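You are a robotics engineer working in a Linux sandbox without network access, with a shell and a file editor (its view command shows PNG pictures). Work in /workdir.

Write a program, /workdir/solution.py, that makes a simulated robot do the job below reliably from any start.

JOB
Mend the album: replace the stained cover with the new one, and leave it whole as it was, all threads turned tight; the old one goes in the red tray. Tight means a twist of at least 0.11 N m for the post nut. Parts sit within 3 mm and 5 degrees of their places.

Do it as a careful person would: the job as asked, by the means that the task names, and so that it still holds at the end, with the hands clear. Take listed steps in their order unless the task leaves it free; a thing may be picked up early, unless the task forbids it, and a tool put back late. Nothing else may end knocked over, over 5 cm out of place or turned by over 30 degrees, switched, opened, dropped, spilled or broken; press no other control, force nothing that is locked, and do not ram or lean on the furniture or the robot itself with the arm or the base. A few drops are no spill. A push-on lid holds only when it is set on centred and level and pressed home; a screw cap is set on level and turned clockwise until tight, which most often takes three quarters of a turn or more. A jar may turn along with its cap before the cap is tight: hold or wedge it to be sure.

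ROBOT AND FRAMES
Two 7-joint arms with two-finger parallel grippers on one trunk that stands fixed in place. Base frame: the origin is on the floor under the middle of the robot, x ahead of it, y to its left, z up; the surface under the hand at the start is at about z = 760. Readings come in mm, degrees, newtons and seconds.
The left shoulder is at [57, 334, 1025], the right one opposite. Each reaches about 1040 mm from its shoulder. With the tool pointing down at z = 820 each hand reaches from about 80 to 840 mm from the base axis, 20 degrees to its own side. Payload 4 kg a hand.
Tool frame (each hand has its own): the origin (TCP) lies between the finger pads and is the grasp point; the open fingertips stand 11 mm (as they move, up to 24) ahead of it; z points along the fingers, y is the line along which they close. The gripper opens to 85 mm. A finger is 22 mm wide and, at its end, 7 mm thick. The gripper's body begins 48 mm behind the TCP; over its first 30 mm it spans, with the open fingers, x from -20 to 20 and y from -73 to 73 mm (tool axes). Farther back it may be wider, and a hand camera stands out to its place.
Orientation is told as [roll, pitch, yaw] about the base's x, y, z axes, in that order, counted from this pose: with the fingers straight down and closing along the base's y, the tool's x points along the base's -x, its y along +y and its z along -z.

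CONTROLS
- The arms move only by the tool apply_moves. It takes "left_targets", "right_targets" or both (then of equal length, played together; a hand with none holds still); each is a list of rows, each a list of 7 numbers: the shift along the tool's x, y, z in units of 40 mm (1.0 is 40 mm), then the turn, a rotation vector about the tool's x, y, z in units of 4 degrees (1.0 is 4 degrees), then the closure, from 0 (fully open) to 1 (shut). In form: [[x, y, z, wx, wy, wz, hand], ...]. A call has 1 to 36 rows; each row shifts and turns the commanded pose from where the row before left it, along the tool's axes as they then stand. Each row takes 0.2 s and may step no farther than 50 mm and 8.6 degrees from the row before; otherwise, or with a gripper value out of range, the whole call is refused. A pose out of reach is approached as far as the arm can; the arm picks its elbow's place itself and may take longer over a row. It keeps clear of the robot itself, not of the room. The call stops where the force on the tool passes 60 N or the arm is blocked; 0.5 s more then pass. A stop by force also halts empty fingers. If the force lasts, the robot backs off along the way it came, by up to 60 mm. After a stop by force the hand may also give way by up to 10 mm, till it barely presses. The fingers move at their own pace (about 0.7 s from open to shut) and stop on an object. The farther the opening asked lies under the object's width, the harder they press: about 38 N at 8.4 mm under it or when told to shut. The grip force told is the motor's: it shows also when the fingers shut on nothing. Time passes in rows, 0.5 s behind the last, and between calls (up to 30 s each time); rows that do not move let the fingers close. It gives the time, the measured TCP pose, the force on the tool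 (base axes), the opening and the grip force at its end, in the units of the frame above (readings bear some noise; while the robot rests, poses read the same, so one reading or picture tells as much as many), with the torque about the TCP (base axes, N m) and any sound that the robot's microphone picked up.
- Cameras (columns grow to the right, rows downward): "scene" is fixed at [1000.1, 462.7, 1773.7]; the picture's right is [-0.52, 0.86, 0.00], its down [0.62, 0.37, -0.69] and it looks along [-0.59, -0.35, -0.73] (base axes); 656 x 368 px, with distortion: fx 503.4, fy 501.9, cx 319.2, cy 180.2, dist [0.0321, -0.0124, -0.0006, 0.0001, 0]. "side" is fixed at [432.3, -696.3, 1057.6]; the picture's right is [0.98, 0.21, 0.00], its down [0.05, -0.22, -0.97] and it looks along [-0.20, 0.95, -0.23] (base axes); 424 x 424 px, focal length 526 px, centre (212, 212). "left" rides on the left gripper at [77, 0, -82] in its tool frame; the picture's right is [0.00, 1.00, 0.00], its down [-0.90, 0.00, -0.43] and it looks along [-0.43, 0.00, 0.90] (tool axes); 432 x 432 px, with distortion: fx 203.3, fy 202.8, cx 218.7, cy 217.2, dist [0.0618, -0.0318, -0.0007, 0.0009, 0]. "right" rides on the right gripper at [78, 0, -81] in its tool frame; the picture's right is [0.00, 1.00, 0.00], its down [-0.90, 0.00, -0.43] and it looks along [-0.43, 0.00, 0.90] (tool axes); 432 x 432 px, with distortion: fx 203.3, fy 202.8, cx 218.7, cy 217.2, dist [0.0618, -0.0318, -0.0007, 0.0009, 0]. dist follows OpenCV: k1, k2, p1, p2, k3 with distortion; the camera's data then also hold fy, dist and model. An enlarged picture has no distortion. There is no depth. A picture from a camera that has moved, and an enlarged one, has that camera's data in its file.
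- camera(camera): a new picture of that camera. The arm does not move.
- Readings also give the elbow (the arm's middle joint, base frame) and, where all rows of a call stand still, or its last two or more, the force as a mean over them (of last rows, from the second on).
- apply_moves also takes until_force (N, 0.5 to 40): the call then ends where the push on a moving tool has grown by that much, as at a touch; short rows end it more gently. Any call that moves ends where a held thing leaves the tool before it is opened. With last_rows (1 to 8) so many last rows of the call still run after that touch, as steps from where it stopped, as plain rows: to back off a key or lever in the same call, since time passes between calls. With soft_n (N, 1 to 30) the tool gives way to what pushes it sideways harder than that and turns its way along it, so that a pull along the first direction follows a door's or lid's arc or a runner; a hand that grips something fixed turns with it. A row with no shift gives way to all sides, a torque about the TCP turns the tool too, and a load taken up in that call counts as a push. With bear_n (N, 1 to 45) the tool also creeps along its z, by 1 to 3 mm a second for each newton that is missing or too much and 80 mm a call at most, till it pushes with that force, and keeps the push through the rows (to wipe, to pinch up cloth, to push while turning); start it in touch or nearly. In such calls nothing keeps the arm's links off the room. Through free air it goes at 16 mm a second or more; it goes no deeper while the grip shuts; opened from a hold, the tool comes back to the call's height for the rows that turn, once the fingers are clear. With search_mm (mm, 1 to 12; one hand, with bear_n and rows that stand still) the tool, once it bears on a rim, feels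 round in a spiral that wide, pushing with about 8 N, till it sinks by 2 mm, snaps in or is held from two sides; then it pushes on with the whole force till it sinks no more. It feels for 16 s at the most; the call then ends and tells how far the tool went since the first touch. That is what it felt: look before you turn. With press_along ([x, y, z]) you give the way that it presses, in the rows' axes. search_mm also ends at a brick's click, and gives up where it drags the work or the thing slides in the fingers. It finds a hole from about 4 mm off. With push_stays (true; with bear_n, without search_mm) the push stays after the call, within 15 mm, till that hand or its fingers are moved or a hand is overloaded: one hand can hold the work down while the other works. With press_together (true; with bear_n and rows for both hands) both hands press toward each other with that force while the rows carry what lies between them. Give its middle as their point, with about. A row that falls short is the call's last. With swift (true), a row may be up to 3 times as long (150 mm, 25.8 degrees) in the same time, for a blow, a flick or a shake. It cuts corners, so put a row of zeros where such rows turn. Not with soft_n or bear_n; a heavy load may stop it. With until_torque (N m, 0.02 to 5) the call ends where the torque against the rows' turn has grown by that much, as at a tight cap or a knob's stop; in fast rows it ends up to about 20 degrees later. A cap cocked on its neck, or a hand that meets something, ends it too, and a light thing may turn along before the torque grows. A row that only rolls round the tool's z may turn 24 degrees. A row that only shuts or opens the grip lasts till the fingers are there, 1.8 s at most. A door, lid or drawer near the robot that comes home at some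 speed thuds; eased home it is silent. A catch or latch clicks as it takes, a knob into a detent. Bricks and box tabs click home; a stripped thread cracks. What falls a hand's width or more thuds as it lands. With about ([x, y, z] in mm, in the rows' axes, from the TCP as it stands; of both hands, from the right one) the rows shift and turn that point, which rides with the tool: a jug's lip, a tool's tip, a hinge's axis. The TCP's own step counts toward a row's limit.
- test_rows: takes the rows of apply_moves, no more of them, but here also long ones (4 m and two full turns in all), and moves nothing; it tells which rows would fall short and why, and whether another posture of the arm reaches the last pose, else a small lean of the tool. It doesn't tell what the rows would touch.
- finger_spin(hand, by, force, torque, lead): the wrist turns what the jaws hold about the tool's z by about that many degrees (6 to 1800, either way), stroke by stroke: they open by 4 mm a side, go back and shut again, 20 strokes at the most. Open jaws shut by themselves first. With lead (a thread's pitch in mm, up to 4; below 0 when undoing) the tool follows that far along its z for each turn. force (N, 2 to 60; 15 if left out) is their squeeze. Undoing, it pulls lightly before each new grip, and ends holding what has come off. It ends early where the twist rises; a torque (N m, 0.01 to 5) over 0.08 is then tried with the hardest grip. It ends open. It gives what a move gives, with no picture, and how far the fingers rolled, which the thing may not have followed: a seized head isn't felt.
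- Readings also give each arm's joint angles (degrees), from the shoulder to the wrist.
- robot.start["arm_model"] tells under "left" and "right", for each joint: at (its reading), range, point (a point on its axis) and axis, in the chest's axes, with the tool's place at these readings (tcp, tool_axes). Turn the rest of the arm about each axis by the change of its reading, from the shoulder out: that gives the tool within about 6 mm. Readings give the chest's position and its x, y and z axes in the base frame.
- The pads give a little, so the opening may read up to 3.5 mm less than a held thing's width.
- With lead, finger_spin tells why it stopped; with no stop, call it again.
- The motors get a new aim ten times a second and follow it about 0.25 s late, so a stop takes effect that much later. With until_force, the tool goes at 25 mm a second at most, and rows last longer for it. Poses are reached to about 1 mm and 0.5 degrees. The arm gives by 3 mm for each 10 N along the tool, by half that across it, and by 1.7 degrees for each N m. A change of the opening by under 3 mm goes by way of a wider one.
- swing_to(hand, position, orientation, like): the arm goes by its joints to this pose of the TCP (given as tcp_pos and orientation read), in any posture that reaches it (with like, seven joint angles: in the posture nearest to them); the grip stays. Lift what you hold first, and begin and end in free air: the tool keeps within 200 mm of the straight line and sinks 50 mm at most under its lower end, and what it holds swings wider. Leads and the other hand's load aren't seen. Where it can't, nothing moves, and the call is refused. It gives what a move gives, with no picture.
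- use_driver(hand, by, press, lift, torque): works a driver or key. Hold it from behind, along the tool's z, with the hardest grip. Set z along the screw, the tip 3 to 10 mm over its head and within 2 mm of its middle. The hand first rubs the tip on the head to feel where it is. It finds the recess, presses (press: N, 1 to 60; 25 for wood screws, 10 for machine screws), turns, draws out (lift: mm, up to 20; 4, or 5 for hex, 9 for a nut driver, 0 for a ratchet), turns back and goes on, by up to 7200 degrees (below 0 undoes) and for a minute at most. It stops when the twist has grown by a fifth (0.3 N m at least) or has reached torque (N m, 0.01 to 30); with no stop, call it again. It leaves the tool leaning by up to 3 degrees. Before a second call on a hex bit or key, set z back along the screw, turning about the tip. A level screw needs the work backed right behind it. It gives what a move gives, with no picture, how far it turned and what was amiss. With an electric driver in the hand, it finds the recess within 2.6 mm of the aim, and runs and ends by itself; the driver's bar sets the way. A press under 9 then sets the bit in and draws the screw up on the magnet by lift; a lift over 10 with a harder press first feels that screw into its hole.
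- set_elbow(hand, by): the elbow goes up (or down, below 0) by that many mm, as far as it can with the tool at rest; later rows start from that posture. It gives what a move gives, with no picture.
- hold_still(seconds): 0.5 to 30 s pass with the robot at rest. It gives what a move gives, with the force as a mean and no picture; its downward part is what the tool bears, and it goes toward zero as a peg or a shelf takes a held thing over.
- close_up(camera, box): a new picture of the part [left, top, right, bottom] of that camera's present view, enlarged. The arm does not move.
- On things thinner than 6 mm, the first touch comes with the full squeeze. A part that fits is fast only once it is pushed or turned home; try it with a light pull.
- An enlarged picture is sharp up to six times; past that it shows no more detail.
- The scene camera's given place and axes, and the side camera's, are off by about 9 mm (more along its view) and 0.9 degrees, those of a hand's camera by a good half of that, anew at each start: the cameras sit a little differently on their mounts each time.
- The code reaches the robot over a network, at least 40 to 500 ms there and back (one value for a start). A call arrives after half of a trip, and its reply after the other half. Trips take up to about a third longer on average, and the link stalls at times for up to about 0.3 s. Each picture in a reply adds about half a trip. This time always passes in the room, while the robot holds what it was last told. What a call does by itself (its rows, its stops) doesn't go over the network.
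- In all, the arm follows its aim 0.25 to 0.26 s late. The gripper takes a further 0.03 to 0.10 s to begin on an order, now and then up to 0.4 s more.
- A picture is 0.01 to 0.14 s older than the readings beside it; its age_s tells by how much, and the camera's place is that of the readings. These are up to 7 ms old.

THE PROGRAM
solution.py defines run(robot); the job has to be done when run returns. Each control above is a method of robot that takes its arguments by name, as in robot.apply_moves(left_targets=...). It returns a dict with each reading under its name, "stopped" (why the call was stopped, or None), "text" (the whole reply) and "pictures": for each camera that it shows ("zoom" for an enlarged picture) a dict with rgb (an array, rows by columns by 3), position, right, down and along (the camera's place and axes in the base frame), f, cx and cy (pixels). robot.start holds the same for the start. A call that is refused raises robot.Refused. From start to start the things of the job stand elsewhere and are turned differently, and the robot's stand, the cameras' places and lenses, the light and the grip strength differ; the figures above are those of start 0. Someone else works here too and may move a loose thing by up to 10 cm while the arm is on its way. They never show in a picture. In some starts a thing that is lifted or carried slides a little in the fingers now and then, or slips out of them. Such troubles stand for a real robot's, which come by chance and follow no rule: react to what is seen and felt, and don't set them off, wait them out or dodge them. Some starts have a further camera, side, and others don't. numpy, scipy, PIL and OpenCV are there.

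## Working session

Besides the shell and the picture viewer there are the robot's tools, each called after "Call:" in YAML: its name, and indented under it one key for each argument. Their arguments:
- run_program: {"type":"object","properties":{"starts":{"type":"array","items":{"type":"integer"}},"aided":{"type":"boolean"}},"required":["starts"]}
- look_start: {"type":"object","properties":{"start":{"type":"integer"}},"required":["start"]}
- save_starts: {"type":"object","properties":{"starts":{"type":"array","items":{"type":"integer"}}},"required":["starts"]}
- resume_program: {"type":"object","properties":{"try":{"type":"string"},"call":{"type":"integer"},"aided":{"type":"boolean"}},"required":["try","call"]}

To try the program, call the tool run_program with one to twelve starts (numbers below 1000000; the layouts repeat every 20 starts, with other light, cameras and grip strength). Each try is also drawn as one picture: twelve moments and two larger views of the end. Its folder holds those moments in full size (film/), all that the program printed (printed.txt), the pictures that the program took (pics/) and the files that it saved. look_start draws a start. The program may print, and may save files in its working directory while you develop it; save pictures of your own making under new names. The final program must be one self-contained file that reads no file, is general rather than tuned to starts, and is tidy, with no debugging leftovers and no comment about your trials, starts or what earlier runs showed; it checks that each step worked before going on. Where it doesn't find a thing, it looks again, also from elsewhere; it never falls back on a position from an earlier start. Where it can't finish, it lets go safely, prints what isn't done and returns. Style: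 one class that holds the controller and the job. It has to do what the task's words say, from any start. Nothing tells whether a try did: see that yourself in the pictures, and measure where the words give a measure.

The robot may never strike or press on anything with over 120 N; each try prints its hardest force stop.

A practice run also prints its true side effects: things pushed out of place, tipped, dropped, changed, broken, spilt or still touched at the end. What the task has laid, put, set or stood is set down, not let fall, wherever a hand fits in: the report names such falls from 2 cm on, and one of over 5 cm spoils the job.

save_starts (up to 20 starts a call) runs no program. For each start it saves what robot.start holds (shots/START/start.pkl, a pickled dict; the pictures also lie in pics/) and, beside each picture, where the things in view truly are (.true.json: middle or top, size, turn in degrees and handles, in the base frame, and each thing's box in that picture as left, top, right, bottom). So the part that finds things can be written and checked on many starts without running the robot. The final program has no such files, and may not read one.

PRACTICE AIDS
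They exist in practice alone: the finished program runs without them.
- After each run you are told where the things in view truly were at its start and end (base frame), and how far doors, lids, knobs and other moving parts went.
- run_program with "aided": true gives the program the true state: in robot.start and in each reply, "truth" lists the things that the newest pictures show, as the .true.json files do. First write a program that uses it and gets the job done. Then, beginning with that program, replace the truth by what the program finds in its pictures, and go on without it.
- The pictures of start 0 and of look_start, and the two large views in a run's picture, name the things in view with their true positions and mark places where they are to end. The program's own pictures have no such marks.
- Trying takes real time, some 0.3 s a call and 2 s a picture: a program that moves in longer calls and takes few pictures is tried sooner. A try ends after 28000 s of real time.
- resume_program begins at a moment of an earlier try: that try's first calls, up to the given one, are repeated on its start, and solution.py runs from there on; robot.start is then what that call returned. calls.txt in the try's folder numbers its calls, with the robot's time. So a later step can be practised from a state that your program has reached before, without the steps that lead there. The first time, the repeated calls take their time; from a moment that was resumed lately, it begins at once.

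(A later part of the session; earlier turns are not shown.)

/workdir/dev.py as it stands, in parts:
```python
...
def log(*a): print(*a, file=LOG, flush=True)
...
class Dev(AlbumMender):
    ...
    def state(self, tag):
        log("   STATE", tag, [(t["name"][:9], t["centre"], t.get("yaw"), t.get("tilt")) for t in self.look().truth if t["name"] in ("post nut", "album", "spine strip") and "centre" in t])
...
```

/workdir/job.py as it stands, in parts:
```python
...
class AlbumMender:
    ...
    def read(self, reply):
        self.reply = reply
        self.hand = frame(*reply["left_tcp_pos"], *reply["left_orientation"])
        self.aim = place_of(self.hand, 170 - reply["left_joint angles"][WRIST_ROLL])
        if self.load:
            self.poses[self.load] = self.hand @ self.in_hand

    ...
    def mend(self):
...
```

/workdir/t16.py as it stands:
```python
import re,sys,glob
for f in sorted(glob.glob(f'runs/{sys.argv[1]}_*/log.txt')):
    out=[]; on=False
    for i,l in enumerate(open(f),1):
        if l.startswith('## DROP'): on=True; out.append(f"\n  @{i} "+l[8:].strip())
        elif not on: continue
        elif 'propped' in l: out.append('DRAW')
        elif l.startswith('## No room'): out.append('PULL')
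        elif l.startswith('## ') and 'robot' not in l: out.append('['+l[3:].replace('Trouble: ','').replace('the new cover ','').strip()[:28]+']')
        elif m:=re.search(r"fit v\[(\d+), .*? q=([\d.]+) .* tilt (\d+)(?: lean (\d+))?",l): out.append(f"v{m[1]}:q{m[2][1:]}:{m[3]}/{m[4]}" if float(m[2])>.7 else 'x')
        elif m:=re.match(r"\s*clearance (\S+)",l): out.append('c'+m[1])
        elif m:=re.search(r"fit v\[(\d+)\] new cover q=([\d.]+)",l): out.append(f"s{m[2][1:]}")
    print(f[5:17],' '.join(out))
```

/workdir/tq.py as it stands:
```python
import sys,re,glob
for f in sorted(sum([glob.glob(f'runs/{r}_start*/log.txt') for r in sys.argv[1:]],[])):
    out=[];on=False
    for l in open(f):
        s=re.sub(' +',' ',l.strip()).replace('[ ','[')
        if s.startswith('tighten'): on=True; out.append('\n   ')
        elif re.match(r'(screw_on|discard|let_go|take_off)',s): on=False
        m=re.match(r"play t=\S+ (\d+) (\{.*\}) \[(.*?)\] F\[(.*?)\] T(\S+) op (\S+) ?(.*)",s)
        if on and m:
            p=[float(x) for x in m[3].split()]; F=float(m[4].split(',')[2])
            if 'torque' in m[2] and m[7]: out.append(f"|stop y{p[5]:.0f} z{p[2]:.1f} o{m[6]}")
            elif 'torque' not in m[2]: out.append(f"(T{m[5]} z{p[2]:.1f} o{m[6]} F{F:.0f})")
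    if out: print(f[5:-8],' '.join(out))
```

Call:
run_program:
  starts: [212,200,205,209,213]
  aided: true

```text
start 212: the program ran to its end; ended at 802 s after 267 calls; force stops 0; side effects: none; picture: runs/029_start212/film.png
truly, at the start (base frame, mm): album middle [492.0, 133.0, 784.0], turned -96.0 degrees; new cover middle [515.0, 317.0, 777.0], turned -102.0 degrees; spine strip middle [497.0, 176.0, 796.0], turned -96.0 degrees; post nut middle [455.0, 180.0, 805.0], turned -96.0 degrees; post nut middle [539.0, 172.0, 805.0], turned -96.0 degrees; stained cover middle [492.0, 133.0, 787.0], turned -96.0 degrees; red tray top [477.0, -70.0, 764.0], turned -90.0 degrees; red tray middle [477.0, -70.0, 771.0], turned -90.0 degrees; blank board middle [715.0, 20.0, 761.0], turned 2.0 degrees; cover board middle [715.0, 270.0, 761.0], turned -87.0 degrees; blank board middle [720.0, 120.0, 761.0], turned -3.0 degrees; bone folder middle [825.0, 339.0, 763.0], turned -82.0 degrees
truly, at the end (base frame, mm): album middle [492.0, 132.0, 784.0], turned -96.0 degrees; new cover middle [531.0, 239.0, 767.0], turned -96.0 degrees; spine strip middle [497.0, 175.0, 796.0], turned -96.0 degrees; post nut middle [456.0, 180.0, 805.0], turned -96.0 degrees; post nut middle [539.0, 170.0, 805.0], turned -96.0 degrees; stained cover middle [492.0, 132.0, 787.0], turned -96.0 degrees; red tray top [477.0, -70.0, 764.0], turned -90.0 degrees; cover rest middle [516.0, 342.0, 766.0], turned -6.0 degrees; cover board middle [715.0, 270.0, 761.0], turned -87.0 degrees; blank board middle [720.0, 120.0, 761.0], turned -3.0 degrees; bone folder middle [825.0, 339.0, 763.0], turned -82.0 degrees; eraser middle [830.0, 210.0, 766.0], turned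 -70.0 degrees; blank board middle [715.0, 20.0, 761.0], turned 2.0 degrees; red tray middle [477.0, -70.0, 771.0], turned -90.0 degrees; ruler middle [895.0, 150.0, 761.0], turned -88.0 degrees; curved needle middle [648.0, -499.0, 763.0], turned 84.0 degrees
TIME LIMIT
robot time 801.4 real 1500 views 82 calls 183

start 200: the program ran to its end; ended at 750 s after 268 calls; force stops 0; side effects: none; picture: runs/029_start200/film.png
truly, at the start (base frame, mm): album middle [430.0, 85.0, 784.0], turned -113.0 degrees; new cover middle [362.0, 274.0, 777.0], turned -99.0 degrees; spine strip middle [447.0, 125.0, 796.0], turned -113.0 degrees; post nut middle [409.0, 141.0, 805.0], turned -113.0 degrees; post nut middle [486.0, 108.0, 805.0], turned -113.0 degrees; stained cover middle [430.0, 85.0, 787.0], turned -113.0 degrees; red tray top [377.0, -120.0, 764.0], turned -90.0 degrees; red tray middle [377.0, -120.0, 771.0], turned -90.0 degrees; cover rest middle [362.0, 274.0, 766.0], turned -9.0 degrees; blank board middle [615.0, -30.0, 761.0], turned 2.0 degrees; cover board middle [615.0, 220.0, 761.0], turned -87.0 degrees; blank board middle [620.0, 70.0, 761.0], turned -3.0 degrees; bone folder middle [725.0, 288.0, 763.0], turned -82.0 degrees; pencil middle [745.0, 0.0, 764.0], turned 82.0 degrees
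truly, at the end (base frame, mm): album middle [430.0, 85.0, 784.0], turned -113.0 degrees; new cover middle [462.0, 167.0, 796.0], turned -114.0 degrees; spine strip middle [447.0, 124.0, 796.0], turned -113.0 degrees; post nut middle [409.0, 141.0, 805.0], turned -113.0 degrees; post nut middle [486.0, 107.0, 805.0], turned -113.0 degrees; stained cover middle [430.0, 85.0, 787.0], turned -113.0 degrees; red tray top [377.0, -120.0, 764.0], turned -90.0 degrees; cover rest middle [370.0, 305.0, 766.0], turned 22.0 degrees; cover board middle [623.0, 225.0, 761.0], turned -84.0 degrees; blank board middle [620.0, 70.0, 761.0], turned -3.0 degrees; eraser middle [730.0, 160.0, 766.0], turned -70.0 degrees; bone folder middle [725.0, 288.0, 763.0], turned -82.0 degrees; blank board middle [615.0, -30.0, 761.0], turned 2.0 degrees; red tray middle [377.0, -120.0, 771.0], turned -90.0 degrees; ruler middle [795.0, 100.0, 761.0], turned -88.0 degrees; pencil middle [745.0, 0.0, 764.0], turned 82.0 degrees
robot ok 5
robot time 750.2 real 1375 views 80 calls 186

start 205: the program ran to its end; ended at 785 s after 280 calls; force stops 0; side effects: none; picture: runs/029_start205/film.png
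truly, at the start (base frame, mm): album middle [412.0, 16.0, 784.0], turned -125.0 degrees; new cover middle [378.0, 227.0, 777.0], turned -101.0 degrees; spine strip middle [436.0, 52.0, 796.0], turned -125.0 degrees; post nut middle [402.0, 76.0, 805.0], turned -125.0 degrees; post nut middle [471.0, 28.0, 805.0], turned -125.0 degrees; stained cover middle [412.0, 16.0, 787.0], turned -125.0 degrees; red tray top [377.0, -170.0, 764.0], turned -90.0 degrees; red tray middle [377.0, -170.0, 771.0], turned -90.0 degrees; blank board middle [615.0, -80.0, 761.0], turned 2.0 degrees; blank board middle [620.0, 20.0, 761.0], turned -3.0 degrees; cover board middle [615.0, 170.0, 761.0], turned -87.0 degrees; red thread end middle [754.0, -262.0, 763.0]; pencil middle [745.0, -50.0, 764.0], turned 82.0 degrees; thread roll middle [802.0, -227.0, 783.0], turned -78.0 degrees; bone folder middle [725.0, 238.0, 763.0], turned -82.0 degrees; eraser middle [730.0, 110.0, 766.0], turned -70.0 degrees
truly, at the end (base frame, mm): album middle [412.0, 16.0, 784.0], turned -125.0 degrees; new cover middle [485.0, 68.0, 797.0], turned -128.0 degrees; spine strip middle [436.0, 52.0, 796.0], turned -125.0 degrees; post nut middle [402.0, 76.0, 805.0], turned -125.0 degrees; post nut middle [471.0, 27.0, 805.0], turned -125.0 degrees; stained cover middle [412.0, 16.0, 787.0], turned -125.0 degrees; red tray top [377.0, -170.0, 764.0], turned -90.0 degrees; blank board middle [644.0, 23.0, 761.0], turned -14.0 degrees; cover board middle [617.0, 171.0, 761.0], turned -86.0 degrees; blank board middle [615.0, -80.0, 761.0], turned 2.0 degrees; eraser middle [730.0, 110.0, 766.0], turned -70.0 degrees; cover rest middle [384.0, 238.0, 766.0], turned 1.0 degrees; pencil middle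 [745.0, -50.0, 764.0], turned 82.0 degrees; bone folder middle [725.0, 238.0, 763.0], turned -82.0 degrees; ruler middle [795.0, 50.0, 761.0], turned -88.0 degrees; red tray middle [377.0, -170.0, 771.0], turned -90.0 degrees
robot ok 5
robot time 784.9 real 1305 views 87 calls 190

start 209: the program ran to its end; ended at 721 s after 254 calls; force stops 0; side effects: none; picture: runs/029_start209/film.png
truly, at the start (base frame, mm): album middle [500.0, -34.0, 784.0], turned -110.0 degrees; new cover middle [489.0, 159.0, 777.0], turned -91.0 degrees; spine strip middle [515.0, 6.0, 796.0], turned -110.0 degrees; post nut middle [475.0, 21.0, 805.0], turned -110.0 degrees; post nut middle [554.0, -8.0, 805.0], turned -110.0 degrees; stained cover middle [500.0, -34.0, 787.0], turned -110.0 degrees; red tray top [477.0, -220.0, 764.0], turned -90.0 degrees; red tray middle [477.0, -220.0, 771.0], turned -90.0 degrees; blank board middle [715.0, -130.0, 761.0], turned 2.0 degrees; blank board middle [720.0, -30.0, 761.0], turned -3.0 degrees; cover board middle [715.0, 120.0, 761.0], turned -87.0 degrees
truly, at the end (base frame, mm): album middle [500.0, -34.0, 784.0], turned -110.0 degrees; new cover middle [512.0, 53.0, 796.0], turned -110.0 degrees; spine strip middle [515.0, 6.0, 796.0], turned -110.0 degrees; post nut middle [475.0, 21.0, 805.0], turned -110.0 degrees; post nut middle [554.0, -8.0, 805.0], turned -110.0 degrees; stained cover middle [500.0, -34.0, 787.0], turned -110.0 degrees; red tray top [477.0, -220.0, 764.0], turned -90.0 degrees; cover rest middle [491.0, 173.0, 766.0], turned -1.0 degrees; cover board middle [715.0, 120.0, 761.0], turned -87.0 degrees; blank board middle [720.0, -30.0, 761.0], turned -3.0 degrees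; blank board middle [715.0, -130.0, 761.0], turned 2.0 degrees; eraser middle [830.0, 60.0, 766.0], turned -70.0 degrees; red tray middle [477.0, -220.0, 771.0], turned -90.0 degrees; bone folder middle [825.0, 188.0, 763.0], turned -82.0 degrees; pencil middle [845.0, -100.0, 764.0], turned 82.0 degrees; ruler middle [895.0, 0.0, 761.0], turned -88.0 degrees
robot ok 5
robot time 720.9 real 1206 views 79 calls 173

start 213: the program ran to its end; ended at 802 s after 268 calls; force stops 0; side effects: album cover is still touched; picture: runs/029_start213/film.png
truly, at the start (base frame, mm): album middle [560.0, 84.0, 784.0], turned -55.0 degrees; new cover middle [526.0, 279.0, 777.0], turned -67.0 degrees; spine strip middle [535.0, 119.0, 796.0], turned -55.0 degrees; post nut middle [501.0, 94.0, 805.0], turned -55.0 degrees; post nut middle [570.0, 143.0, 805.0], turned -55.0 degrees; stained cover middle [560.0, 84.0, 787.0], turned -55.0 degrees; red tray top [527.0, -120.0, 764.0], turned -90.0 degrees; red tray middle [527.0, -120.0, 771.0], turned -90.0 degrees; cover board middle [765.0, 220.0, 761.0], turned -87.0 degrees
truly, at the end (base frame, mm): album middle [561.0, 83.0, 784.0], turned -54.0 degrees; new cover middle [499.0, 130.0, 826.0], turned -46.0 degrees; spine strip middle [536.0, 118.0, 796.0], turned -54.0 degrees; post nut middle [502.0, 93.0, 805.0], turned -54.0 degrees; post nut middle [570.0, 142.0, 805.0], turned -54.0 degrees; stained cover middle [561.0, 83.0, 787.0], turned -54.0 degrees; red tray top [527.0, -120.0, 764.0], turned -90.0 degrees; cover rest middle [522.0, 286.0, 766.0], turned 15.0 degrees; cover board middle [765.0, 220.0, 761.0], turned -87.0 degrees; blank board middle [770.0, 70.0,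 761.0], turned -3.0 degrees; red tray middle [527.0, -120.0, 771.0], turned -90.0 degrees; blank board middle [765.0, -30.0, 761.0], turned 2.0 degrees; eraser middle [880.0, 160.0, 766.0], turned -70.0 degrees; bone folder middle [875.0, 288.0, 763.0], turned -82.0 degrees; pencil middle [895.0, 0.0, 764.0], turned 82.0 degrees
TIME LIMIT
robot time 802.2 real 1482 views 79 calls 184
```

```bash
cd /workdir && python t16.py 029
```

```text
029_start200 
  @36 d=33 dx=-20 yaw=9 v21:q.96:0/None c4.0 s.70 s.85 
  @49 d=59 dx=-26 yaw=4 x v28:q.91:49/49 c-11.5 DRAW v32:q.88:33/33 c-1.1 DRAW v36:q.96:18/18 c4.0 s.87 s.86 
  @83 d=73 dx=-29 yaw=-12 x x x v43:q.95:38/38 c-3.7 DRAW v47:q.93:28/28 c1.7 s.93 DRAW v52:q.97:2/None c4.0 s.66 s.89 
  @123 d=78 dx=23 yaw=3 v59:q.87:34/33 c2.1 s.93 s.89 [The stained cover is not whe] v66:q.89:0/None 
  @140 d=67 dx=17 yaw=-1 x x x v70:q.93:41/41 c-5.5 DRAW x x x v74:q.92:30/30 c1.2 s.92 s.90 
  @169 d=74 dx=-4 yaw=-5
029_start205 
  @36 d=70 dx=3 yaw=-9 x x x v21:q.94:34/34 c-1.3 DRAW v25:q.98:18/18 c4.0 s.88 s.76 
  @62 d=41 dx=12 yaw=-4 x v32:q.91:46/45 c-8.8 DRAW v36:q.90:32/32 c-0.1 s.95 s.89 [The stained cover is not whe] v43:q.87:0/None 
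  @90 d=64 dx=14 yaw=-11 v47:q.89:42/42 c-6.6 DRAW v51:q.92:29/29 c2.1 s.91 s.88 [The stained cover is not whe] v58:q.87:0/None 
  @117 d=41 dx=30 yaw=6 v62:q.89:43/42 c-5.6 DRAW v66:q.88:32/31 c-0.1 s.92 s.90 
  @140 d=64 dx=-18 yaw=8 v73:q.91:39/38 c-4.1 DRAW v77:q.94:28/28 c2.3 s.91 s.90 [The stained cover is not whe] v84:q.87:0/None 
  @167 d=79 dx=32 yaw=-3
029_start209 
  @36 d=69 dx=20 yaw=7 v21:q.89:35/34 c-2.4 DRAW v25:q.95:18/18 c4.0 s.88 s.85 
  @59 d=31 dx=7 yaw=8 v32:q.98:0/None c4.0 s.69 s.78 
  @72 d=55 dx=-29 yaw=-6 v39:q.85:41/41 c-5.7 DRAW v43:q.92:29/29 c1.8 s.95 s.92 [The stained cover is not whe] v50:q.92:0/None 
  @99 d=47 dx=12 yaw=-11 x x v54:q.90:39/38 c-4.4 DRAW v58:q.94:18/18 c4.0 s.90 s.85 
  @124 d=49 dx=-19 yaw=9 v65:q.85:41/40 c-5.6 DRAW v69:q.93:29/29 c1.7 s.90 s.91 [The stained cover is not whe] v76:q.88:0/None 
  @151 d=68 dx=-22 yaw=-5
029_start212 
  @36 d=50 dx=34 yaw=11 x v21:q.80:51/51 x c-13.5 DRAW x x v25:q.88:48/48 c-9.1 DRAW x x x v29:q.92:33/32 c-0.6 s.88 s.91 [The stained cover is not whe] v36:q.91:0/None 
  @80 d=26 dx=6 yaw=-4 v40:q.99:0/None c4.0 s.78 s.77 
  @93 d=44 dx=-11 yaw=-9 v47:q.85:39/38 c-3.8 DRAW v51:q.93:28/28 c1.9 s.89 s.79 
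  @117 d=62 dx=23 yaw=-1 x x v58:q.87:45/45 c-7.6 DRAW v62:q.90:31/31 c0.6 s.91 s.91 [The stained cover is not whe] v69:q.91:0/None 
  @146 d=78 dx=11 yaw=6 x x x v73:q.93:34/33 c-1.7 DRAW v77:q.94:18/18 c-2.1 PULL [TIME LIMIT]
029_start213 
  @36 d=59 dx=-33 yaw=3 x x x v21:q.89:48/48 c-10.9 DRAW v25:q.84:33/32 c0.1 s.91 s.86 
  @64 d=33 dx=11 yaw=-7 v32:q.98:0/None c4.0 s.82 s.71 
  @77 d=52 dx=34 yaw=2 x v39:q.89:53/53 c-16.3 DRAW x x x v43:q.90:37/36 c-2.6 DRAW v47:q.95:18/18 c4.0 s.82 s.69 
  @116 d=58 dx=20 yaw=-2 x x v54:q.86:49/49 c-10.8 DRAW x x x v58:q.91:33/33 c-0.2 s.90 s.87 
  @146 d=40 dx=21 yaw=-5 x v65:q.86:45/45 c-7.7 DRAW v69:q.86:31/31 c0.8 s.87 s.85 [The stained cover is not whe] v76:q.87:0/None [TIME LIMIT]
```

```bash
cd /workdir && cp vis.py vis_029.py && cp job.py job_029.py && cat > x7.py <<'EOF'
def experiment(m, k):
    m.chance, m.limit = 0.45, 2100
    m.faults = [{"strip": 2, "near nut": 1}, {"stained cover": 2, "new cover": 1}, {"far nut": 2, "near nut": 1}, {"near nut": 1, "far nut": 1, "strip": 1}][int(m.rng.integers(4))]
    log("faults", m.faults)
    m.mend(); m.state("end")
EOF
cat vis.py job.py dev.py x7.py > solution.py && python -c "import ast;ast.parse(open('solution.py').read())"
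cat > sm.sh <<'EOF'
#!/bin/bash
for d in runs/$1_*; do echo "== ${d##*start} $(grep -nE "^## " $d/log.txt | grep -vE "robot time" | sed -E "s/## (Trouble: )?//; s/INJECTED drop of the/DROP/; s/ at \[.*//; s/ out of the fingers//; s/; looking for it//" | cut -c1-60 | tr '\n' ' ')"; done
EOF
chmod +x sm.sh
```

```text
(no output)
```

Call:
run_program:
  starts: [220,221,222,223,224,225,227,228,230,231,212,232]
  aided: true

```text
start 220: the program ran to its end; ended at 1095 s after 511 calls; force stops 0; side effects: none; picture: runs/030_start220/film.png
truly, at the start (base frame, mm): album middle [430.0, 85.0, 784.0], turned -113.0 degrees; new cover middle [362.0, 274.0, 777.0], turned -99.0 degrees; spine strip middle [447.0, 125.0, 796.0], turned -113.0 degrees; post nut middle [409.0, 141.0, 805.0], turned -113.0 degrees; post nut middle [486.0, 108.0, 805.0], turned -113.0 degrees; stained cover middle [430.0, 85.0, 787.0], turned -113.0 degrees; red tray top [377.0, -120.0, 764.0], turned -90.0 degrees; red tray middle [377.0, -120.0, 771.0], turned -90.0 degrees; blank board middle [615.0, -30.0, 761.0], turned 2.0 degrees; blank board middle [620.0, 70.0, 761.0], turned -3.0 degrees; cover board middle [615.0, 220.0, 761.0], turned -87.0 degrees; pencil middle [745.0, 0.0, 764.0], turned 82.0 degrees; bone folder middle [725.0, 288.0, 763.0], turned -82.0 degrees; eraser middle [730.0, 160.0, 766.0], turned -70.0 degrees; thread roll middle [802.0, -177.0, 783.0], turned -78.0 degrees
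truly, at the end (base frame, mm): album middle [423.0, 72.0, 784.0], turned -122.0 degrees; new cover middle [423.0, 72.0, 787.0], turned -122.0 degrees; spine strip middle [445.0, 108.0, 796.0], turned -122.0 degrees; post nut middle [410.0, 131.0, 805.0], turned -31.0 degrees; post nut middle [481.0, 87.0, 805.0], turned -4.0 degrees; stained cover middle [379.0, -124.0, 769.0], turned -90.0 degrees; red tray top [377.0, -120.0, 764.0], turned -90.0 degrees; blank board middle [620.0, 70.0, 761.0], turned -3.0 degrees; red tray middle [377.0, -120.0, 771.0], turned -90.0 degrees; blank board middle [615.0, -30.0, 761.0], turned 2.0 degrees; cover rest middle [362.0, 274.0, 766.0], turned -9.0 degrees; cover board middle [615.0, 220.0, 761.0], turned -87.0 degrees; red thread tail middle [608.0, -571.0, 763.0]; eraser middle [730.0, 160.0, 766.0], turned -70.0 degrees; pencil middle [745.0, 0.0, 764.0], turned 82.0 degrees; red thread middle [618.0, -551.0, 763.0]
The album is mended.
robot time 1094.9 real 1982 views 110 calls 393

start 221: the program ran to its end; ended at 1193 s after 553 calls; force stops 0; side effects: none; picture: runs/030_start221/film.png
truly, at the start (base frame, mm): album middle [528.0, 35.0, 784.0], turned -85.0 degrees; new cover middle [447.0, 220.0, 777.0], turned -82.0 degrees; spine strip middle [523.0, 78.0, 796.0], turned -85.0 degrees; post nut middle [482.0, 74.0, 805.0], turned -85.0 degrees; post nut middle [565.0, 82.0, 805.0], turned -85.0 degrees; stained cover middle [528.0, 35.0, 787.0], turned -85.0 degrees; red tray top [477.0, -170.0, 764.0], turned -90.0 degrees; red tray middle [477.0, -170.0, 771.0], turned -90.0 degrees; blank board middle [715.0, -80.0, 761.0], turned 2.0 degrees; blank board middle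 [720.0, 20.0, 761.0], turned -3.0 degrees; cover board middle [715.0, 170.0, 761.0], turned -87.0 degrees; pencil middle [845.0, -50.0, 764.0], turned 82.0 degrees; bone folder middle [825.0, 239.0, 763.0], turned -82.0 degrees; eraser middle [830.0, 110.0, 766.0], turned -70.0 degrees; thread roll middle [902.0, -227.0, 783.0], turned -78.0 degrees
truly, at the end (base frame, mm): album middle [523.0, 31.0, 784.0], turned -79.0 degrees; new cover middle [523.0, 31.0, 787.0], turned -79.0 degrees; spine strip middle [516.0, 73.0, 796.0], turned -79.0 degrees; post nut middle [474.0, 66.0, 805.0], turned -65.0 degrees; post nut middle [556.0, 82.0, 805.0], turned 31.0 degrees; stained cover middle [476.0, -181.0, 769.0], turned -90.0 degrees; red tray top [477.0, -170.0, 764.0], turned -90.0 degrees; cover rest middle [447.0, 220.0, 766.0], turned 8.0 degrees; red tray middle [477.0, -170.0, 771.0], turned -90.0 degrees; blank board middle [720.0, 20.0, 761.0], turned -3.0 degrees; cover board middle [715.0, 170.0, 761.0], turned -87.0 degrees; blank board middle [715.0, -80.0, 761.0], turned 2.0 degrees
The album is mended.
robot time 1193.1 real 2106 views 130 calls 418

start 222: the program ran to its end; ended at 1221 s after 579 calls; force stops 0; side effects: none; picture: runs/030_start222/film.png
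truly, at the start (base frame, mm): album middle [388.0, 83.0, 784.0], turned -55.0 degrees; new cover middle [431.0, 265.0, 777.0], turned -68.0 degrees; spine strip middle [363.0, 118.0, 796.0], turned -55.0 degrees; post nut middle [329.0, 94.0, 805.0], turned -55.0 degrees; post nut middle [398.0, 142.0, 805.0], turned -55.0 degrees; stained cover middle [388.0, 83.0, 787.0], turned -55.0 degrees; red tray top [377.0, -120.0, 764.0], turned -90.0 degrees; red tray middle [377.0, -120.0, 771.0], turned -90.0 degrees; blank board middle [615.0, -30.0, 761.0], turned 2.0 degrees; blank board middle [620.0, 70.0, 761.0], turned -3.0 degrees; cover board middle [615.0, 220.0, 761.0], turned -87.0 degrees; bone folder middle [725.0, 288.0, 763.0], turned -82.0 degrees; pencil middle [745.0, 0.0, 764.0], turned 82.0 degrees
truly, at the end (base frame, mm): album middle [390.0, 80.0, 784.0], turned -41.0 degrees; new cover middle [390.0, 80.0, 787.0], turned -41.0 degrees; spine strip middle [358.0, 109.0, 796.0], turned -42.0 degrees; post nut middle [330.0, 77.0, 805.0], turned -39.0 degrees; post nut middle [386.0, 140.0, 805.0], turned 140.0 degrees; stained cover middle [376.0, -130.0, 769.0], turned -90.0 degrees; red tray top [377.0, -120.0, 764.0], turned -90.0 degrees; blank board middle [620.0, 70.0, 761.0], turned -3.0 degrees; red tray middle [377.0, -120.0, 771.0], turned -90.0 degrees; blank board middle [615.0, -30.0, 761.0], turned 2.0 degrees; cover rest middle [431.0, 265.0, 766.0], turned 22.0 degrees; cover board middle [615.0, 220.0, 761.0], turned -87.0 degrees; red thread tail middle [608.0, -571.0, 763.0]; pencil middle [745.0, 0.0, 764.0], turned 82.0 degrees; eraser middle [730.0, 160.0, 766.0], turned -70.0 degrees; red thread middle [618.0, -551.0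, 763.0]
The album is mended.
robot time 1221.2 real 2051 views 137 calls 435

start 223: the program ran to its end; ended at 1548 s after 648 calls; force stops 0; side effects: none; picture: runs/030_start223/film.png
truly, at the start (base frame, mm): album middle [488.0, -36.0, 784.0], turned -104.0 degrees; new cover middle [545.0, 131.0, 777.0], turned -105.0 degrees; spine strip middle [499.0, 6.0, 796.0], turned -104.0 degrees; post nut middle [458.0, 16.0, 805.0], turned -104.0 degrees; post nut middle [540.0, -4.0, 805.0], turned -104.0 degrees; stained cover middle [488.0, -36.0, 787.0], turned -104.0 degrees; red tray top [477.0, -220.0, 764.0], turned -90.0 degrees; red tray middle [477.0, -220.0, 771.0], turned -90.0 degrees; blank board middle [715.0, -130.0, 761.0], turned 2.0 degrees; cover board middle [715.0, 120.0, 761.0], turned -87.0 degrees; blank board middle [720.0, -30.0, 761.0], turned -3.0 degrees; bone folder middle [825.0, 188.0, 763.0], turned -82.0 degrees; pencil middle [845.0, -100.0, 764.0], turned 82.0 degrees
truly, at the end (base frame, mm): album middle [487.0, -49.0, 784.0], turned -97.0 degrees; new cover middle [487.0, -49.0, 787.0], turned -97.0 degrees; spine strip middle [492.0, -6.0, 796.0], turned -97.0 degrees; post nut middle [450.0, -2.0, 805.0], turned -165.0 degrees; post nut middle [533.0, -11.0, 805.0], turned 46.0 degrees; stained cover middle [474.0, -231.0, 769.0], turned -90.0 degrees; red tray top [477.0, -220.0, 764.0], turned -90.0 degrees; cover rest middle [545.0, 131.0, 766.0], turned -15.0 degrees; red tray middle [477.0, -220.0, 771.0], turned -90.0 degrees; cover board middle [715.0, 120.0, 761.0], turned -87.0 degrees; blank board middle [720.0, -30.0, 761.0], turned -3.0 degrees; blank board middle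 [715.0, -130.0, 761.0], turned 2.0 degrees
The album is mended.
robot time 1547.7 real 2432 views 157 calls 482

start 224: the program ran to its end; ended at 1096 s after 504 calls; force stops 0; side effects: none; picture: runs/030_start224/film.png
truly, at the start (base frame, mm): album middle [374.0, 111.0, 784.0], turned -84.0 degrees; new cover middle [333.0, 252.0, 777.0], turned -92.0 degrees; spine strip middle [370.0, 154.0, 796.0], turned -84.0 degrees; post nut middle [328.0, 150.0, 805.0], turned -84.0 degrees; post nut middle [411.0, 158.0, 805.0], turned -84.0 degrees; stained cover middle [374.0, 111.0, 787.0], turned -84.0 degrees; red tray top [377.0, -120.0, 764.0], turned -90.0 degrees; red tray middle [377.0, -120.0, 771.0], turned -90.0 degrees; cover rest middle [333.0, 252.0, 766.0], turned -2.0 degrees; blank board middle [615.0, -30.0, 761.0], turned 2.0 degrees; blank board middle [620.0, 70.0, 761.0], turned -3.0 degrees; cover board middle [615.0, 220.0, 761.0], turned -87.0 degrees; bone folder middle [725.0, 288.0, 763.0], turned -82.0 degrees
truly, at the end (base frame, mm): album middle [386.0, 126.0, 784.0], turned -73.0 degrees; new cover middle [386.0, 126.0, 787.0], turned -73.0 degrees; spine strip middle [373.0, 166.0, 796.0], turned -73.0 degrees; post nut middle [333.0, 155.0, 805.0], turned 32.0 degrees; post nut middle [413.0, 179.0, 805.0], turned 31.0 degrees; stained cover middle [379.0, -127.0, 769.0], turned -90.0 degrees; red tray top [377.0, -120.0, 764.0], turned -90.0 degrees; blank board middle [620.0, 70.0, 761.0], turned -3.0 degrees; red tray middle [377.0, -120.0, 771.0], turned -90.0 degrees; blank board middle [615.0, -30.0, 761.0], turned 2.0 degrees; cover rest middle [333.0, 252.0, 766.0], turned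 -2.0 degrees; cover board middle [615.0, 220.0, 761.0], turned -87.0 degrees; red thread tail middle [608.0, -571.0, 763.0]; eraser middle [730.0, 160.0, 766.0], turned -70.0 degrees; pencil middle [745.0, 0.0, 764.0], turned 82.0 degrees; red thread middle [618.0, -551.0, 763.0]
The album is mended.
robot time 1095.6 real 1963 views 109 calls 392

start 225: the program ran to its end; ended at 1561 s after 668 calls; force stops 0; side effects: none; picture: runs/030_start225/film.png
truly, at the start (base frame, mm): album middle [412.0, 16.0, 784.0], turned -125.0 degrees; new cover middle [378.0, 227.0, 777.0], turned -101.0 degrees; spine strip middle [436.0, 52.0, 796.0], turned -125.0 degrees; post nut middle [402.0, 76.0, 805.0], turned -125.0 degrees; post nut middle [471.0, 28.0, 805.0], turned -125.0 degrees; stained cover middle [412.0, 16.0, 787.0], turned -125.0 degrees; red tray top [377.0, -170.0, 764.0], turned -90.0 degrees; red tray middle [377.0, -170.0, 771.0], turned -90.0 degrees; blank board middle [615.0, -80.0, 761.0], turned 2.0 degrees; cover rest middle [378.0, 227.0, 766.0], turned -11.0 degrees; cover board middle [615.0, 170.0, 761.0], turned -87.0 degrees; blank board middle [620.0, 20.0, 761.0], turned -3.0 degrees; pencil middle [745.0, -50.0, 764.0], turned 82.0 degrees; bone folder middle [725.0, 238.0, 763.0], turned -82.0 degrees; thread roll middle [802.0, -227.0, 783.0], turned -78.0 degrees; eraser middle [730.0, 110.0, 766.0], turned -70.0 degrees
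truly, at the end (base frame, mm): album middle [420.0, 7.0, 784.0], turned -118.0 degrees; new cover middle [420.0, 7.0, 787.0], turned -118.0 degrees; spine strip middle [440.0, 46.0, 796.0], turned -118.0 degrees; post nut middle [403.0, 65.0, 805.0], turned -101.0 degrees; post nut middle [477.0, 25.0, 805.0], turned -158.0 degrees; stained cover middle [375.0, -180.0, 769.0], turned -90.0 degrees; red tray top [377.0, -170.0, 764.0], turned -90.0 degrees; blank board middle [620.0, 20.0, 761.0], turned -3.0 degrees; cover rest middle [378.0, 227.0, 766.0], turned -10.0 degrees; cover board middle [615.0, 170.0, 761.0], turned -87.0 degrees; blank board middle [615.0, -80.0, 761.0], turned 2.0 degrees; red tray middle [377.0, -170.0, 771.0], turned -90.0 degrees; eraser middle [730.0, 110.0, 766.0], turned -70.0 degrees; red thread tail middle [608.0, -621.0, 763.0]; red thread middle [618.0, -601.0, 763.0]; pencil middle [745.0, -50.0, 764.0], turned 82.0 degrees
The album is mended.
robot time 1560.2 real 2445 views 163 calls 493

start 227: the program ran to its end; ended at 1070 s after 497 calls; force stops 0; side effects: none; picture: runs/030_start227/film.png
truly, at the start (base frame, mm): album middle [418.0, 113.0, 784.0], turned -102.0 degrees; new cover middle [449.0, 291.0, 777.0], turned -66.0 degrees; spine strip middle [426.0, 156.0, 796.0], turned -102.0 degrees; post nut middle [385.0, 164.0, 805.0], turned -102.0 degrees; post nut middle [468.0, 147.0, 805.0], turned -102.0 degrees; stained cover middle [418.0, 113.0, 787.0], turned -102.0 degrees; red tray top [427.0, -70.0, 764.0], turned -90.0 degrees; red tray middle [427.0, -70.0, 771.0], turned -90.0 degrees; cover board middle [665.0, 270.0, 761.0], turned -87.0 degrees; bone folder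 middle [775.0, 338.0, 763.0], turned -82.0 degrees; blank board middle [665.0, 20.0, 761.0], turned 2.0 degrees; eraser middle [780.0, 210.0, 766.0], turned -70.0 degrees; blank board middle [670.0, 120.0, 761.0], turned -3.0 degrees
truly, at the end (base frame, mm): album middle [423.0, 105.0, 784.0], turned -99.0 degrees; new cover middle [423.0, 105.0, 787.0], turned -99.0 degrees; spine strip middle [429.0, 147.0, 796.0], turned -99.0 degrees; post nut middle [388.0, 154.0, 805.0], turned 34.0 degrees; post nut middle [471.0, 141.0, 805.0], turned 30.0 degrees; stained cover middle [425.0, -79.0, 769.0], turned -90.0 degrees; red tray top [427.0, -70.0, 764.0], turned -90.0 degrees; red tray middle [427.0, -70.0, 771.0], turned -90.0 degrees; blank board middle [665.0, 20.0, 761.0], turned 2.0 degrees; blank board middle [670.0, 120.0, 761.0], turned -3.0 degrees; cover rest middle [449.0, 291.0, 766.0], turned 24.0 degrees; curved needle middle [598.0, -499.0, 763.0], turned 84.0 degrees; cover board middle [665.0, 270.0, 761.0], turned -87.0 degrees; red thread tail middle [658.0, -521.0, 763.0]
The album is mended.
robot time 1069.7 real 1900 views 111 calls 379

start 228: the program ran to its end; ended at 1392 s after 665 calls; force stops 0; side effects: none; picture: runs/030_start228/film.png
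truly, at the start (base frame, mm): album middle [419.0, 64.0, 784.0], turned -92.0 degrees; new cover middle [375.0, 227.0, 777.0], turned -118.0 degrees; spine strip middle [420.0, 107.0, 796.0], turned -92.0 degrees; post nut middle [378.0, 109.0, 805.0], turned -92.0 degrees; post nut middle [462.0, 105.0, 805.0], turned -92.0 degrees; stained cover middle [419.0, 64.0, 787.0], turned -92.0 degrees; red tray top [377.0, -170.0, 764.0], turned -90.0 degrees; red tray middle [377.0, -170.0, 771.0], turned -90.0 degrees; blank board middle [615.0, -80.0, 761.0], turned 2.0 degrees; cover board middle [615.0, 170.0, 761.0], turned -87.0 degrees; bone folder middle [725.0, 238.0, 763.0], turned -82.0 degrees; blank board middle [620.0, 20.0, 761.0], turned -3.0 degrees; lamp post middle [944.0, 342.0, 1115.0], turned to 0.0 degrees (shut 0.0, open 60.0); pencil middle [745.0, -50.0, 764.0], turned 82.0 degrees
truly, at the end (base frame, mm): album middle [425.0, 58.0, 784.0], turned -76.0 degrees; new cover middle [425.0, 58.0, 787.0], turned -76.0 degrees; spine strip middle [415.0, 100.0, 796.0], turned -76.0 degrees; post nut middle [374.0, 89.0, 805.0], turned -166.0 degrees; post nut middle [455.0, 110.0, 805.0], turned -64.0 degrees; stained cover middle [374.0, -176.0, 769.0], turned -90.0 degrees; red tray top [377.0, -170.0, 764.0], turned -90.0 degrees; blank board middle [620.0, 20.0, 761.0], turned -3.0 degrees; cover rest middle [375.0, 227.0, 766.0], turned -28.0 degrees; cover board middle [615.0, 170.0, 761.0], turned -87.0 degrees; blank board middle [615.0, -80.0, 761.0], turned 2.0 degrees; red tray middle [377.0, -170.0, 771.0], turned -90.0 degrees; eraser middle [730.0, 110.0, 766.0], turned -70.0 degrees; red thread tail middle [608.0, -621.0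, 763.0]; red thread middle [618.0, -601.0, 763.0]; pencil middle [745.0, -50.0, 764.0], turned 82.0 degrees
truly, parts that move: lamp post turns from 0 (shut) to 60 (open) degrees: 0 at the start, 0 to 0 on the way, 0 at the end; lamp switch turns from -12 (shut) to 12 (open) degrees: 12 at the start, 12 to 12 on the way, 12 at the end
The album is mended.
robot time 1391.7 real 2224 views 161 calls 499

start 230: the program ran to its end; ended at 1225 s after 516 calls; force stops 0; side effects: none; picture: runs/030_start230/film.png
truly, at the start (base frame, mm): album middle [456.0, -15.0, 784.0], turned -73.0 degrees; new cover middle [494.0, 150.0, 777.0], turned -105.0 degrees; spine strip middle [444.0, 26.0, 796.0], turned -73.0 degrees; post nut middle [403.0, 13.0, 805.0], turned -73.0 degrees; post nut middle [484.0, 38.0, 805.0], turned -73.0 degrees; stained cover middle [456.0, -15.0, 787.0], turned -73.0 degrees; red tray top [427.0, -220.0, 764.0], turned -90.0 degrees; red tray middle [427.0, -220.0, 771.0], turned -90.0 degrees; blank board middle [665.0, -130.0, 761.0], turned 2.0 degrees; blank board middle [670.0, -30.0, 761.0], turned -3.0 degrees; cover board middle [665.0, 120.0, 761.0], turned -87.0 degrees; pencil middle [795.0, -100.0, 764.0], turned 82.0 degrees; thread roll middle [852.0, -277.0, 783.0], turned -78.0 degrees
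truly, at the end (base frame, mm): album middle [457.0, -18.0, 784.0], turned -64.0 degrees; new cover middle [457.0, -18.0, 787.0], turned -64.0 degrees; spine strip middle [438.0, 20.0, 796.0], turned -64.0 degrees; post nut middle [400.0, 2.0, 805.0], turned 29.0 degrees; post nut middle [476.0, 39.0, 805.0], turned 62.0 degrees; stained cover middle [427.0, -227.0, 769.0], turned -90.0 degrees; red tray top [427.0, -220.0, 764.0], turned -90.0 degrees; cover rest middle [494.0, 151.0, 766.0], turned -15.0 degrees; cover board middle [665.0, 120.0, 761.0], turned -87.0 degrees; blank board middle [670.0, -30.0, 761.0], turned -3.0 degrees; red tray middle [427.0, -220.0, 771.0], turned -90.0 degrees; blank board middle [665.0, -130.0, 761.0], turned 2.0 degrees; eraser middle [780.0, 60.0, 766.0], turned -70.0 degrees
The album is mended.
robot time 1224.9 real 2053 views 125 calls 385

start 231: the program ran to its end; ended at 1649 s after 711 calls; force stops 0; side effects: none; picture: runs/030_start231/film.png
truly, at the start (base frame, mm): album middle [506.0, 22.0, 784.0], turned -78.0 degrees; new cover middle [476.0, 239.0, 777.0], turned -102.0 degrees; spine strip middle [496.0, 64.0, 796.0], turned -78.0 degrees; post nut middle [455.0, 55.0, 805.0], turned -78.0 degrees; post nut middle [537.0, 73.0, 805.0], turned -78.0 degrees; stained cover middle [506.0, 22.0, 787.0], turned -78.0 degrees; red tray top [477.0, -170.0, 764.0], turned -90.0 degrees; red tray middle [477.0, -170.0, 771.0], turned -90.0 degrees; cover board middle [715.0, 170.0, 761.0], turned -87.0 degrees; blank board middle [715.0, -80.0, 761.0], turned 2.0 degrees
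truly, at the end (base frame, mm): album middle [500.0, 16.0, 784.0], turned -69.0 degrees; new cover middle [499.0, 16.0, 787.0], turned -69.0 degrees; spine strip middle [484.0, 56.0, 796.0], turned -69.0 degrees; post nut middle [445.0, 41.0, 805.0], turned -36.0 degrees; post nut middle [524.0, 71.0, 805.0], turned -43.0 degrees; stained cover middle [475.0, -181.0, 769.0], turned -90.0 degrees; red tray top [477.0, -170.0, 764.0], turned -90.0 degrees; cover rest middle [476.0, 238.0, 766.0], turned -12.0 degrees; red tray middle [477.0, -170.0, 771.0], turned -90.0 degrees; blank board middle [720.0, 20.0, 761.0], turned -3.0 degrees; cover board middle [715.0, 170.0, 761.0], turned -87.0 degrees; blank board middle [715.0, -80.0, 761.0], turned 2.0 degrees
The album is mended.
robot time 1648.6 real 2448 views 171 calls 535

start 212: the program ran to its end; ended at 1322 s after 578 calls; force stops 0; side effects: none; picture: runs/030_start212/film.png
truly, at the start (base frame, mm): album middle [492.0, 133.0, 784.0], turned -96.0 degrees; new cover middle [515.0, 317.0, 777.0], turned -102.0 degrees; spine strip middle [497.0, 176.0, 796.0], turned -96.0 degrees; post nut middle [455.0, 180.0, 805.0], turned -96.0 degrees; post nut middle [539.0, 172.0, 805.0], turned -96.0 degrees; stained cover middle [492.0, 133.0, 787.0], turned -96.0 degrees; red tray top [477.0, -70.0, 764.0], turned -90.0 degrees; red tray middle [477.0, -70.0, 771.0], turned -90.0 degrees; blank board middle [715.0, 20.0, 761.0], turned 2.0 degrees; cover board middle [715.0, 270.0, 761.0], turned -87.0 degrees; blank board middle [720.0, 120.0, 761.0], turned -3.0 degrees; bone folder middle [825.0, 339.0, 763.0], turned -82.0 degrees
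truly, at the end (base frame, mm): album middle [490.0, 120.0, 784.0], turned -91.0 degrees; new cover middle [490.0, 121.0, 787.0], turned -91.0 degrees; spine strip middle [491.0, 163.0, 796.0], turned -91.0 degrees; post nut middle [449.0, 164.0, 805.0], turned 104.0 degrees; post nut middle [533.0, 163.0, 805.0], turned -32.0 degrees; stained cover middle [477.0, -75.0, 769.0], turned -90.0 degrees; red tray top [477.0, -70.0, 764.0], turned -90.0 degrees; red tray middle [477.0, -70.0, 771.0], turned -90.0 degrees; blank board middle [715.0, 20.0, 761.0], turned 2.0 degrees; cover rest middle [515.0, 317.0, 766.0], turned -12.0 degrees; blank board middle [720.0, 120.0, 761.0], turned -3.0 degrees; curved needle middle [648.0, -499.0, 763.0], turned 84.0 degrees
The album is mended.
robot time 1322.0 real 2174 views 151 calls 422

start 232: the program ran to its end; ended at 1641 s after 761 calls; force stops 0; side effects: none; picture: runs/030_start232/film.png
truly, at the start (base frame, mm): album middle [492.0, 133.0, 784.0], turned -96.0 degrees; new cover middle [515.0, 317.0, 777.0], turned -102.0 degrees; spine strip middle [497.0, 176.0, 796.0], turned -96.0 degrees; post nut middle [455.0, 180.0, 805.0], turned -96.0 degrees; post nut middle [539.0, 171.0, 805.0], turned -96.0 degrees; stained cover middle [492.0, 133.0, 787.0], turned -96.0 degrees; red tray top [477.0, -70.0, 764.0], turned -90.0 degrees; red tray middle [477.0, -70.0, 771.0], turned -90.0 degrees; cover board middle [715.0, 270.0, 761.0], turned -87.0 degrees; bone folder middle [825.0, 338.0, 763.0], turned -82.0 degrees; blank board middle [720.0, 120.0, 761.0], turned -3.0 degrees; blank board middle [715.0, 20.0, 761.0], turned 2.0 degrees; eraser middle [830.0, 210.0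, 766.0], turned -70.0 degrees
truly, at the end (base frame, mm): album middle [505.0, 142.0, 784.0], turned -92.0 degrees; new cover middle [506.0, 142.0, 787.0], turned -92.0 degrees; spine strip middle [507.0, 184.0, 796.0], turned -92.0 degrees; post nut middle [465.0, 186.0, 805.0], turned -150.0 degrees; post nut middle [549.0, 183.0, 805.0], turned 78.0 degrees; stained cover middle [474.0, -75.0, 769.0], turned -90.0 degrees; red tray top [477.0, -70.0, 764.0], turned -90.0 degrees; red tray middle [477.0, -70.0, 771.0], turned -90.0 degrees; blank board middle [715.0, 20.0, 761.0], turned 2.0 degrees; cover rest middle [515.0, 317.0, 766.0], turned -12.0 degrees; blank board middle [720.0, 120.0, 761.0], turned -3.0 degrees; curved needle middle [648.0, -499.0, 763.0], turned 84.0 degrees
The album is mended.
robot time 1641.2 real 2601 views 195 calls 559
```

```bash
cd /workdir; ./sm.sh 030 | sed -E 's/[0-9]+:The album is mended\.//; s/[0-9]+://g'; python tq.py 030 2>&1 | tail -14 | cut -c1-200
```

```text
== 212 the new cover slipped. DROP near nut DROP far nut DROP far nut  
== 220 DROP stained cover DROP new cover  
== 221 DROP near nut DROP strip the stained cover slipped. DROP strip  
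== 222 DROP near nut The near nut has toppled; turning it over. DROP far nut DROP strip  
== 223 DROP near nut The near nut has toppled; turning it over. DROP far nut DROP far nut  
== 224 DROP new cover  
== 225 the new cover slipped. DROP near nut DROP far nut DROP far nut  
== 227 DROP stained cover DROP new cover  
== 228 DROP near nut No room at the near nut; pulling it clear. No room at the near nut; pulling it clear. The near nut has toppled; turning it over. DROP strip DROP far nut  
== 230 DROP stained cover DROP stained cover DROP new cover the new cover slipped.  
== 231 DROP near nut The near nut has toppled; turning it over. The near nut has toppled; turning it over. The near nut has toppled; turning it over. The near nut has toppled; turning it over. DROP strip The strip stands on edge; laying it flat. DROP far nut  
== 232 DROP near nut the strip slipped. No room at the strip; pulling it clear. No room at the strip; pulling it clear. No room at the strip; pulling it clear. No room at the strip; pulling it clear. No room at the strip; pulling it clear. No room at the strip; pulling it clear. DROP far nut DROP far nut the far nut slipped.  
    |stop y105 z826.0 o21.2 (T0.19 z825.5 o21.2 F9) (T0.12 z824.7 o21.5 F7) 
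    |stop y103 z825.4 o21.3 (T0.14 z824.6 o21.3 F10) (T0.13 z824.1 o21.8 F8) |stop y246 z824.0 o21.4 (T0.17 z823.5 o21.4 F9) (T0.25 z823.1 o21.5 F7)
030_start228 
    |stop y85 z824.6 o21.2 (T0.29 z824.5 o21.2 F10) (T0.19 z824.5 o21.2 F7) 
    |stop y107 z826.6 o21.9 (T0.14 z826.3 o21.9 F10) (T0.13 z825.9 o21.9 F8) |stop y263 z826.7 o20.9 (T0.26 z826.4 o21.3 F10) (T0.28 z826.3 o21.3 F8)
030_start230 
    |stop y106 z827.4 o20.8 (T0.22 z827.3 o21.1 F10) (T0.28 z827.2 o21.1 F9) 
    |stop y103 z827.2 o20.7 (T0.21 z827.2 o21.2 F10) (T0.24 z826.8 o21.2 F9)
030_start231 
    |stop y106 z825.9 o21.3 (T0.17 z825.5 o21.3 F9) (T0.2 z825.1 o21.6 F7) 
    |stop y101 z825.9 o21.4 (T0.15 z825.6 o21.4 F11) (T0.19 z824.9 o21.6 F9)
030_start232 
    |stop y103 z826.5 o21.2 (T0.2 z826.1 o21.2 F10) (T0.16 z825.8 o21.5 F10) 
    |stop y116 z826.3 o21.2 (T0.17 z826.0 o21.2 F8) (T0.21 z825.7 o21.2 F8)
```

```bash
cd /workdir && a=$(grep -n "the strip slipped" runs/030_start232/log.txt | cut -d: -f1); sed -n "$a,$((a+100))p" runs/030_start232/log.txt | grep -E "fit v\[[0-9]+,|clearance|way_out ->|bear_n" | sed -E "s/ +/ /g; s/ moved \[[^]]*\]//; s/\[ /[/g; s/ err \[[^]]*\] yaw [^ ]*//; s/play t=[^ ]* [0-9]+ \{'bear_n': 5\}//; s/ T-?0.*//" | cut -c1-110 | head -30
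```

```text
 fit v[76, 77, 78, 79] strip q=0.81 [506.8 162.8 789.1 26.5 -0.4 1. ] tilt 45 lean 26
 clearance -22.5 [551.8 152.4 812. 26.5 -0.4 1. ]
 way_out -> [-18. -31.2 0. ]
  [488.6 129.9 808.8 0.1 0.2 0.1] F[0.2, 1.3, 0.9]
 fit v[80, 81, 82, 83] strip q=1.00 [506.2 158.1 790. 27.5 0.1 1. ] tilt 30 lean 28
 clearance -23.2 [551.4 147.3 812.3 27.5 0.1 1. ]
 way_out -> [-4.5 -25.6 0. ]
  [501.2 130.7 809.4 0. 0.2 0. ] F[-0.4, -0.8, 0.1]
 fit v[84, 85, 86, 87] strip q=1.00 [506.5 157.8 789.9 27.4 0.1 1. ] tilt 30 lean 27
 clearance -22.9 [551.7 147. 812.3 27.4 0.1 1. ]
 way_out -> [-4.5 -25.6 0. ]
  [502.7 131.9 810.6 0.3 0.1 -0.3] F[-0.1, -0.7, 0.3]
 fit v[88, 89, 90, 91] strip q=1.00 [506.4 157.9 789.6 27.3 -0. 1. ] tilt 30 lean 27
 clearance -23.0 [551.6 147.2 812. 27.3 -0. 1. ]
 way_out -> [36. 0. 0.]
  [542. 156.1 820.5 0.2 0.2 -0.1] F[-2.9, -1.4, 4.6]
 fit v[92, 93, 94, 95] strip q=1.00 [510.8 159.9 789.8 27. 0.1 0.7] tilt 29 lean 27
 clearance -18.7 [556. 149. 812.2 27. 0.1 0.7]
 way_out -> [36. 0. 0.]
  [545.4 158. 820.3 -0.1 -0. 0.2] F[-2.5, -1.6, 4.8]
 fit v[96, 97, 98, 99] strip q=1.00 [514.8 161.8 789.7 26.5 0.1 0.6] tilt 28 lean 26
 clearance -14.7 [559.9 151. 812.2 26.5 0.1 0.6]
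 way_out -> [-35.2 -29.6 0. ]
  [480.9 130.6 814.7 0.2 -0.3 30.1] F[2.0, 1.7, 6.5]
 fit v[100, 101, 102, 103] strip q=1.00 [496.4 143.1 785.2 0. -0. 0.9] tilt 0
 clearance 1.1 [511.4 143.3 810.4 0. -0. 0.9]
 play t=878.3 5 {'bear_n': 3.5} [510. 180.3 818.5 0. 0.1 0.4] F[-0.63, 0.96, 3.29]
 clearance 4.0 [511.3 236.1 787.8 0. -0.2 74.7]
```

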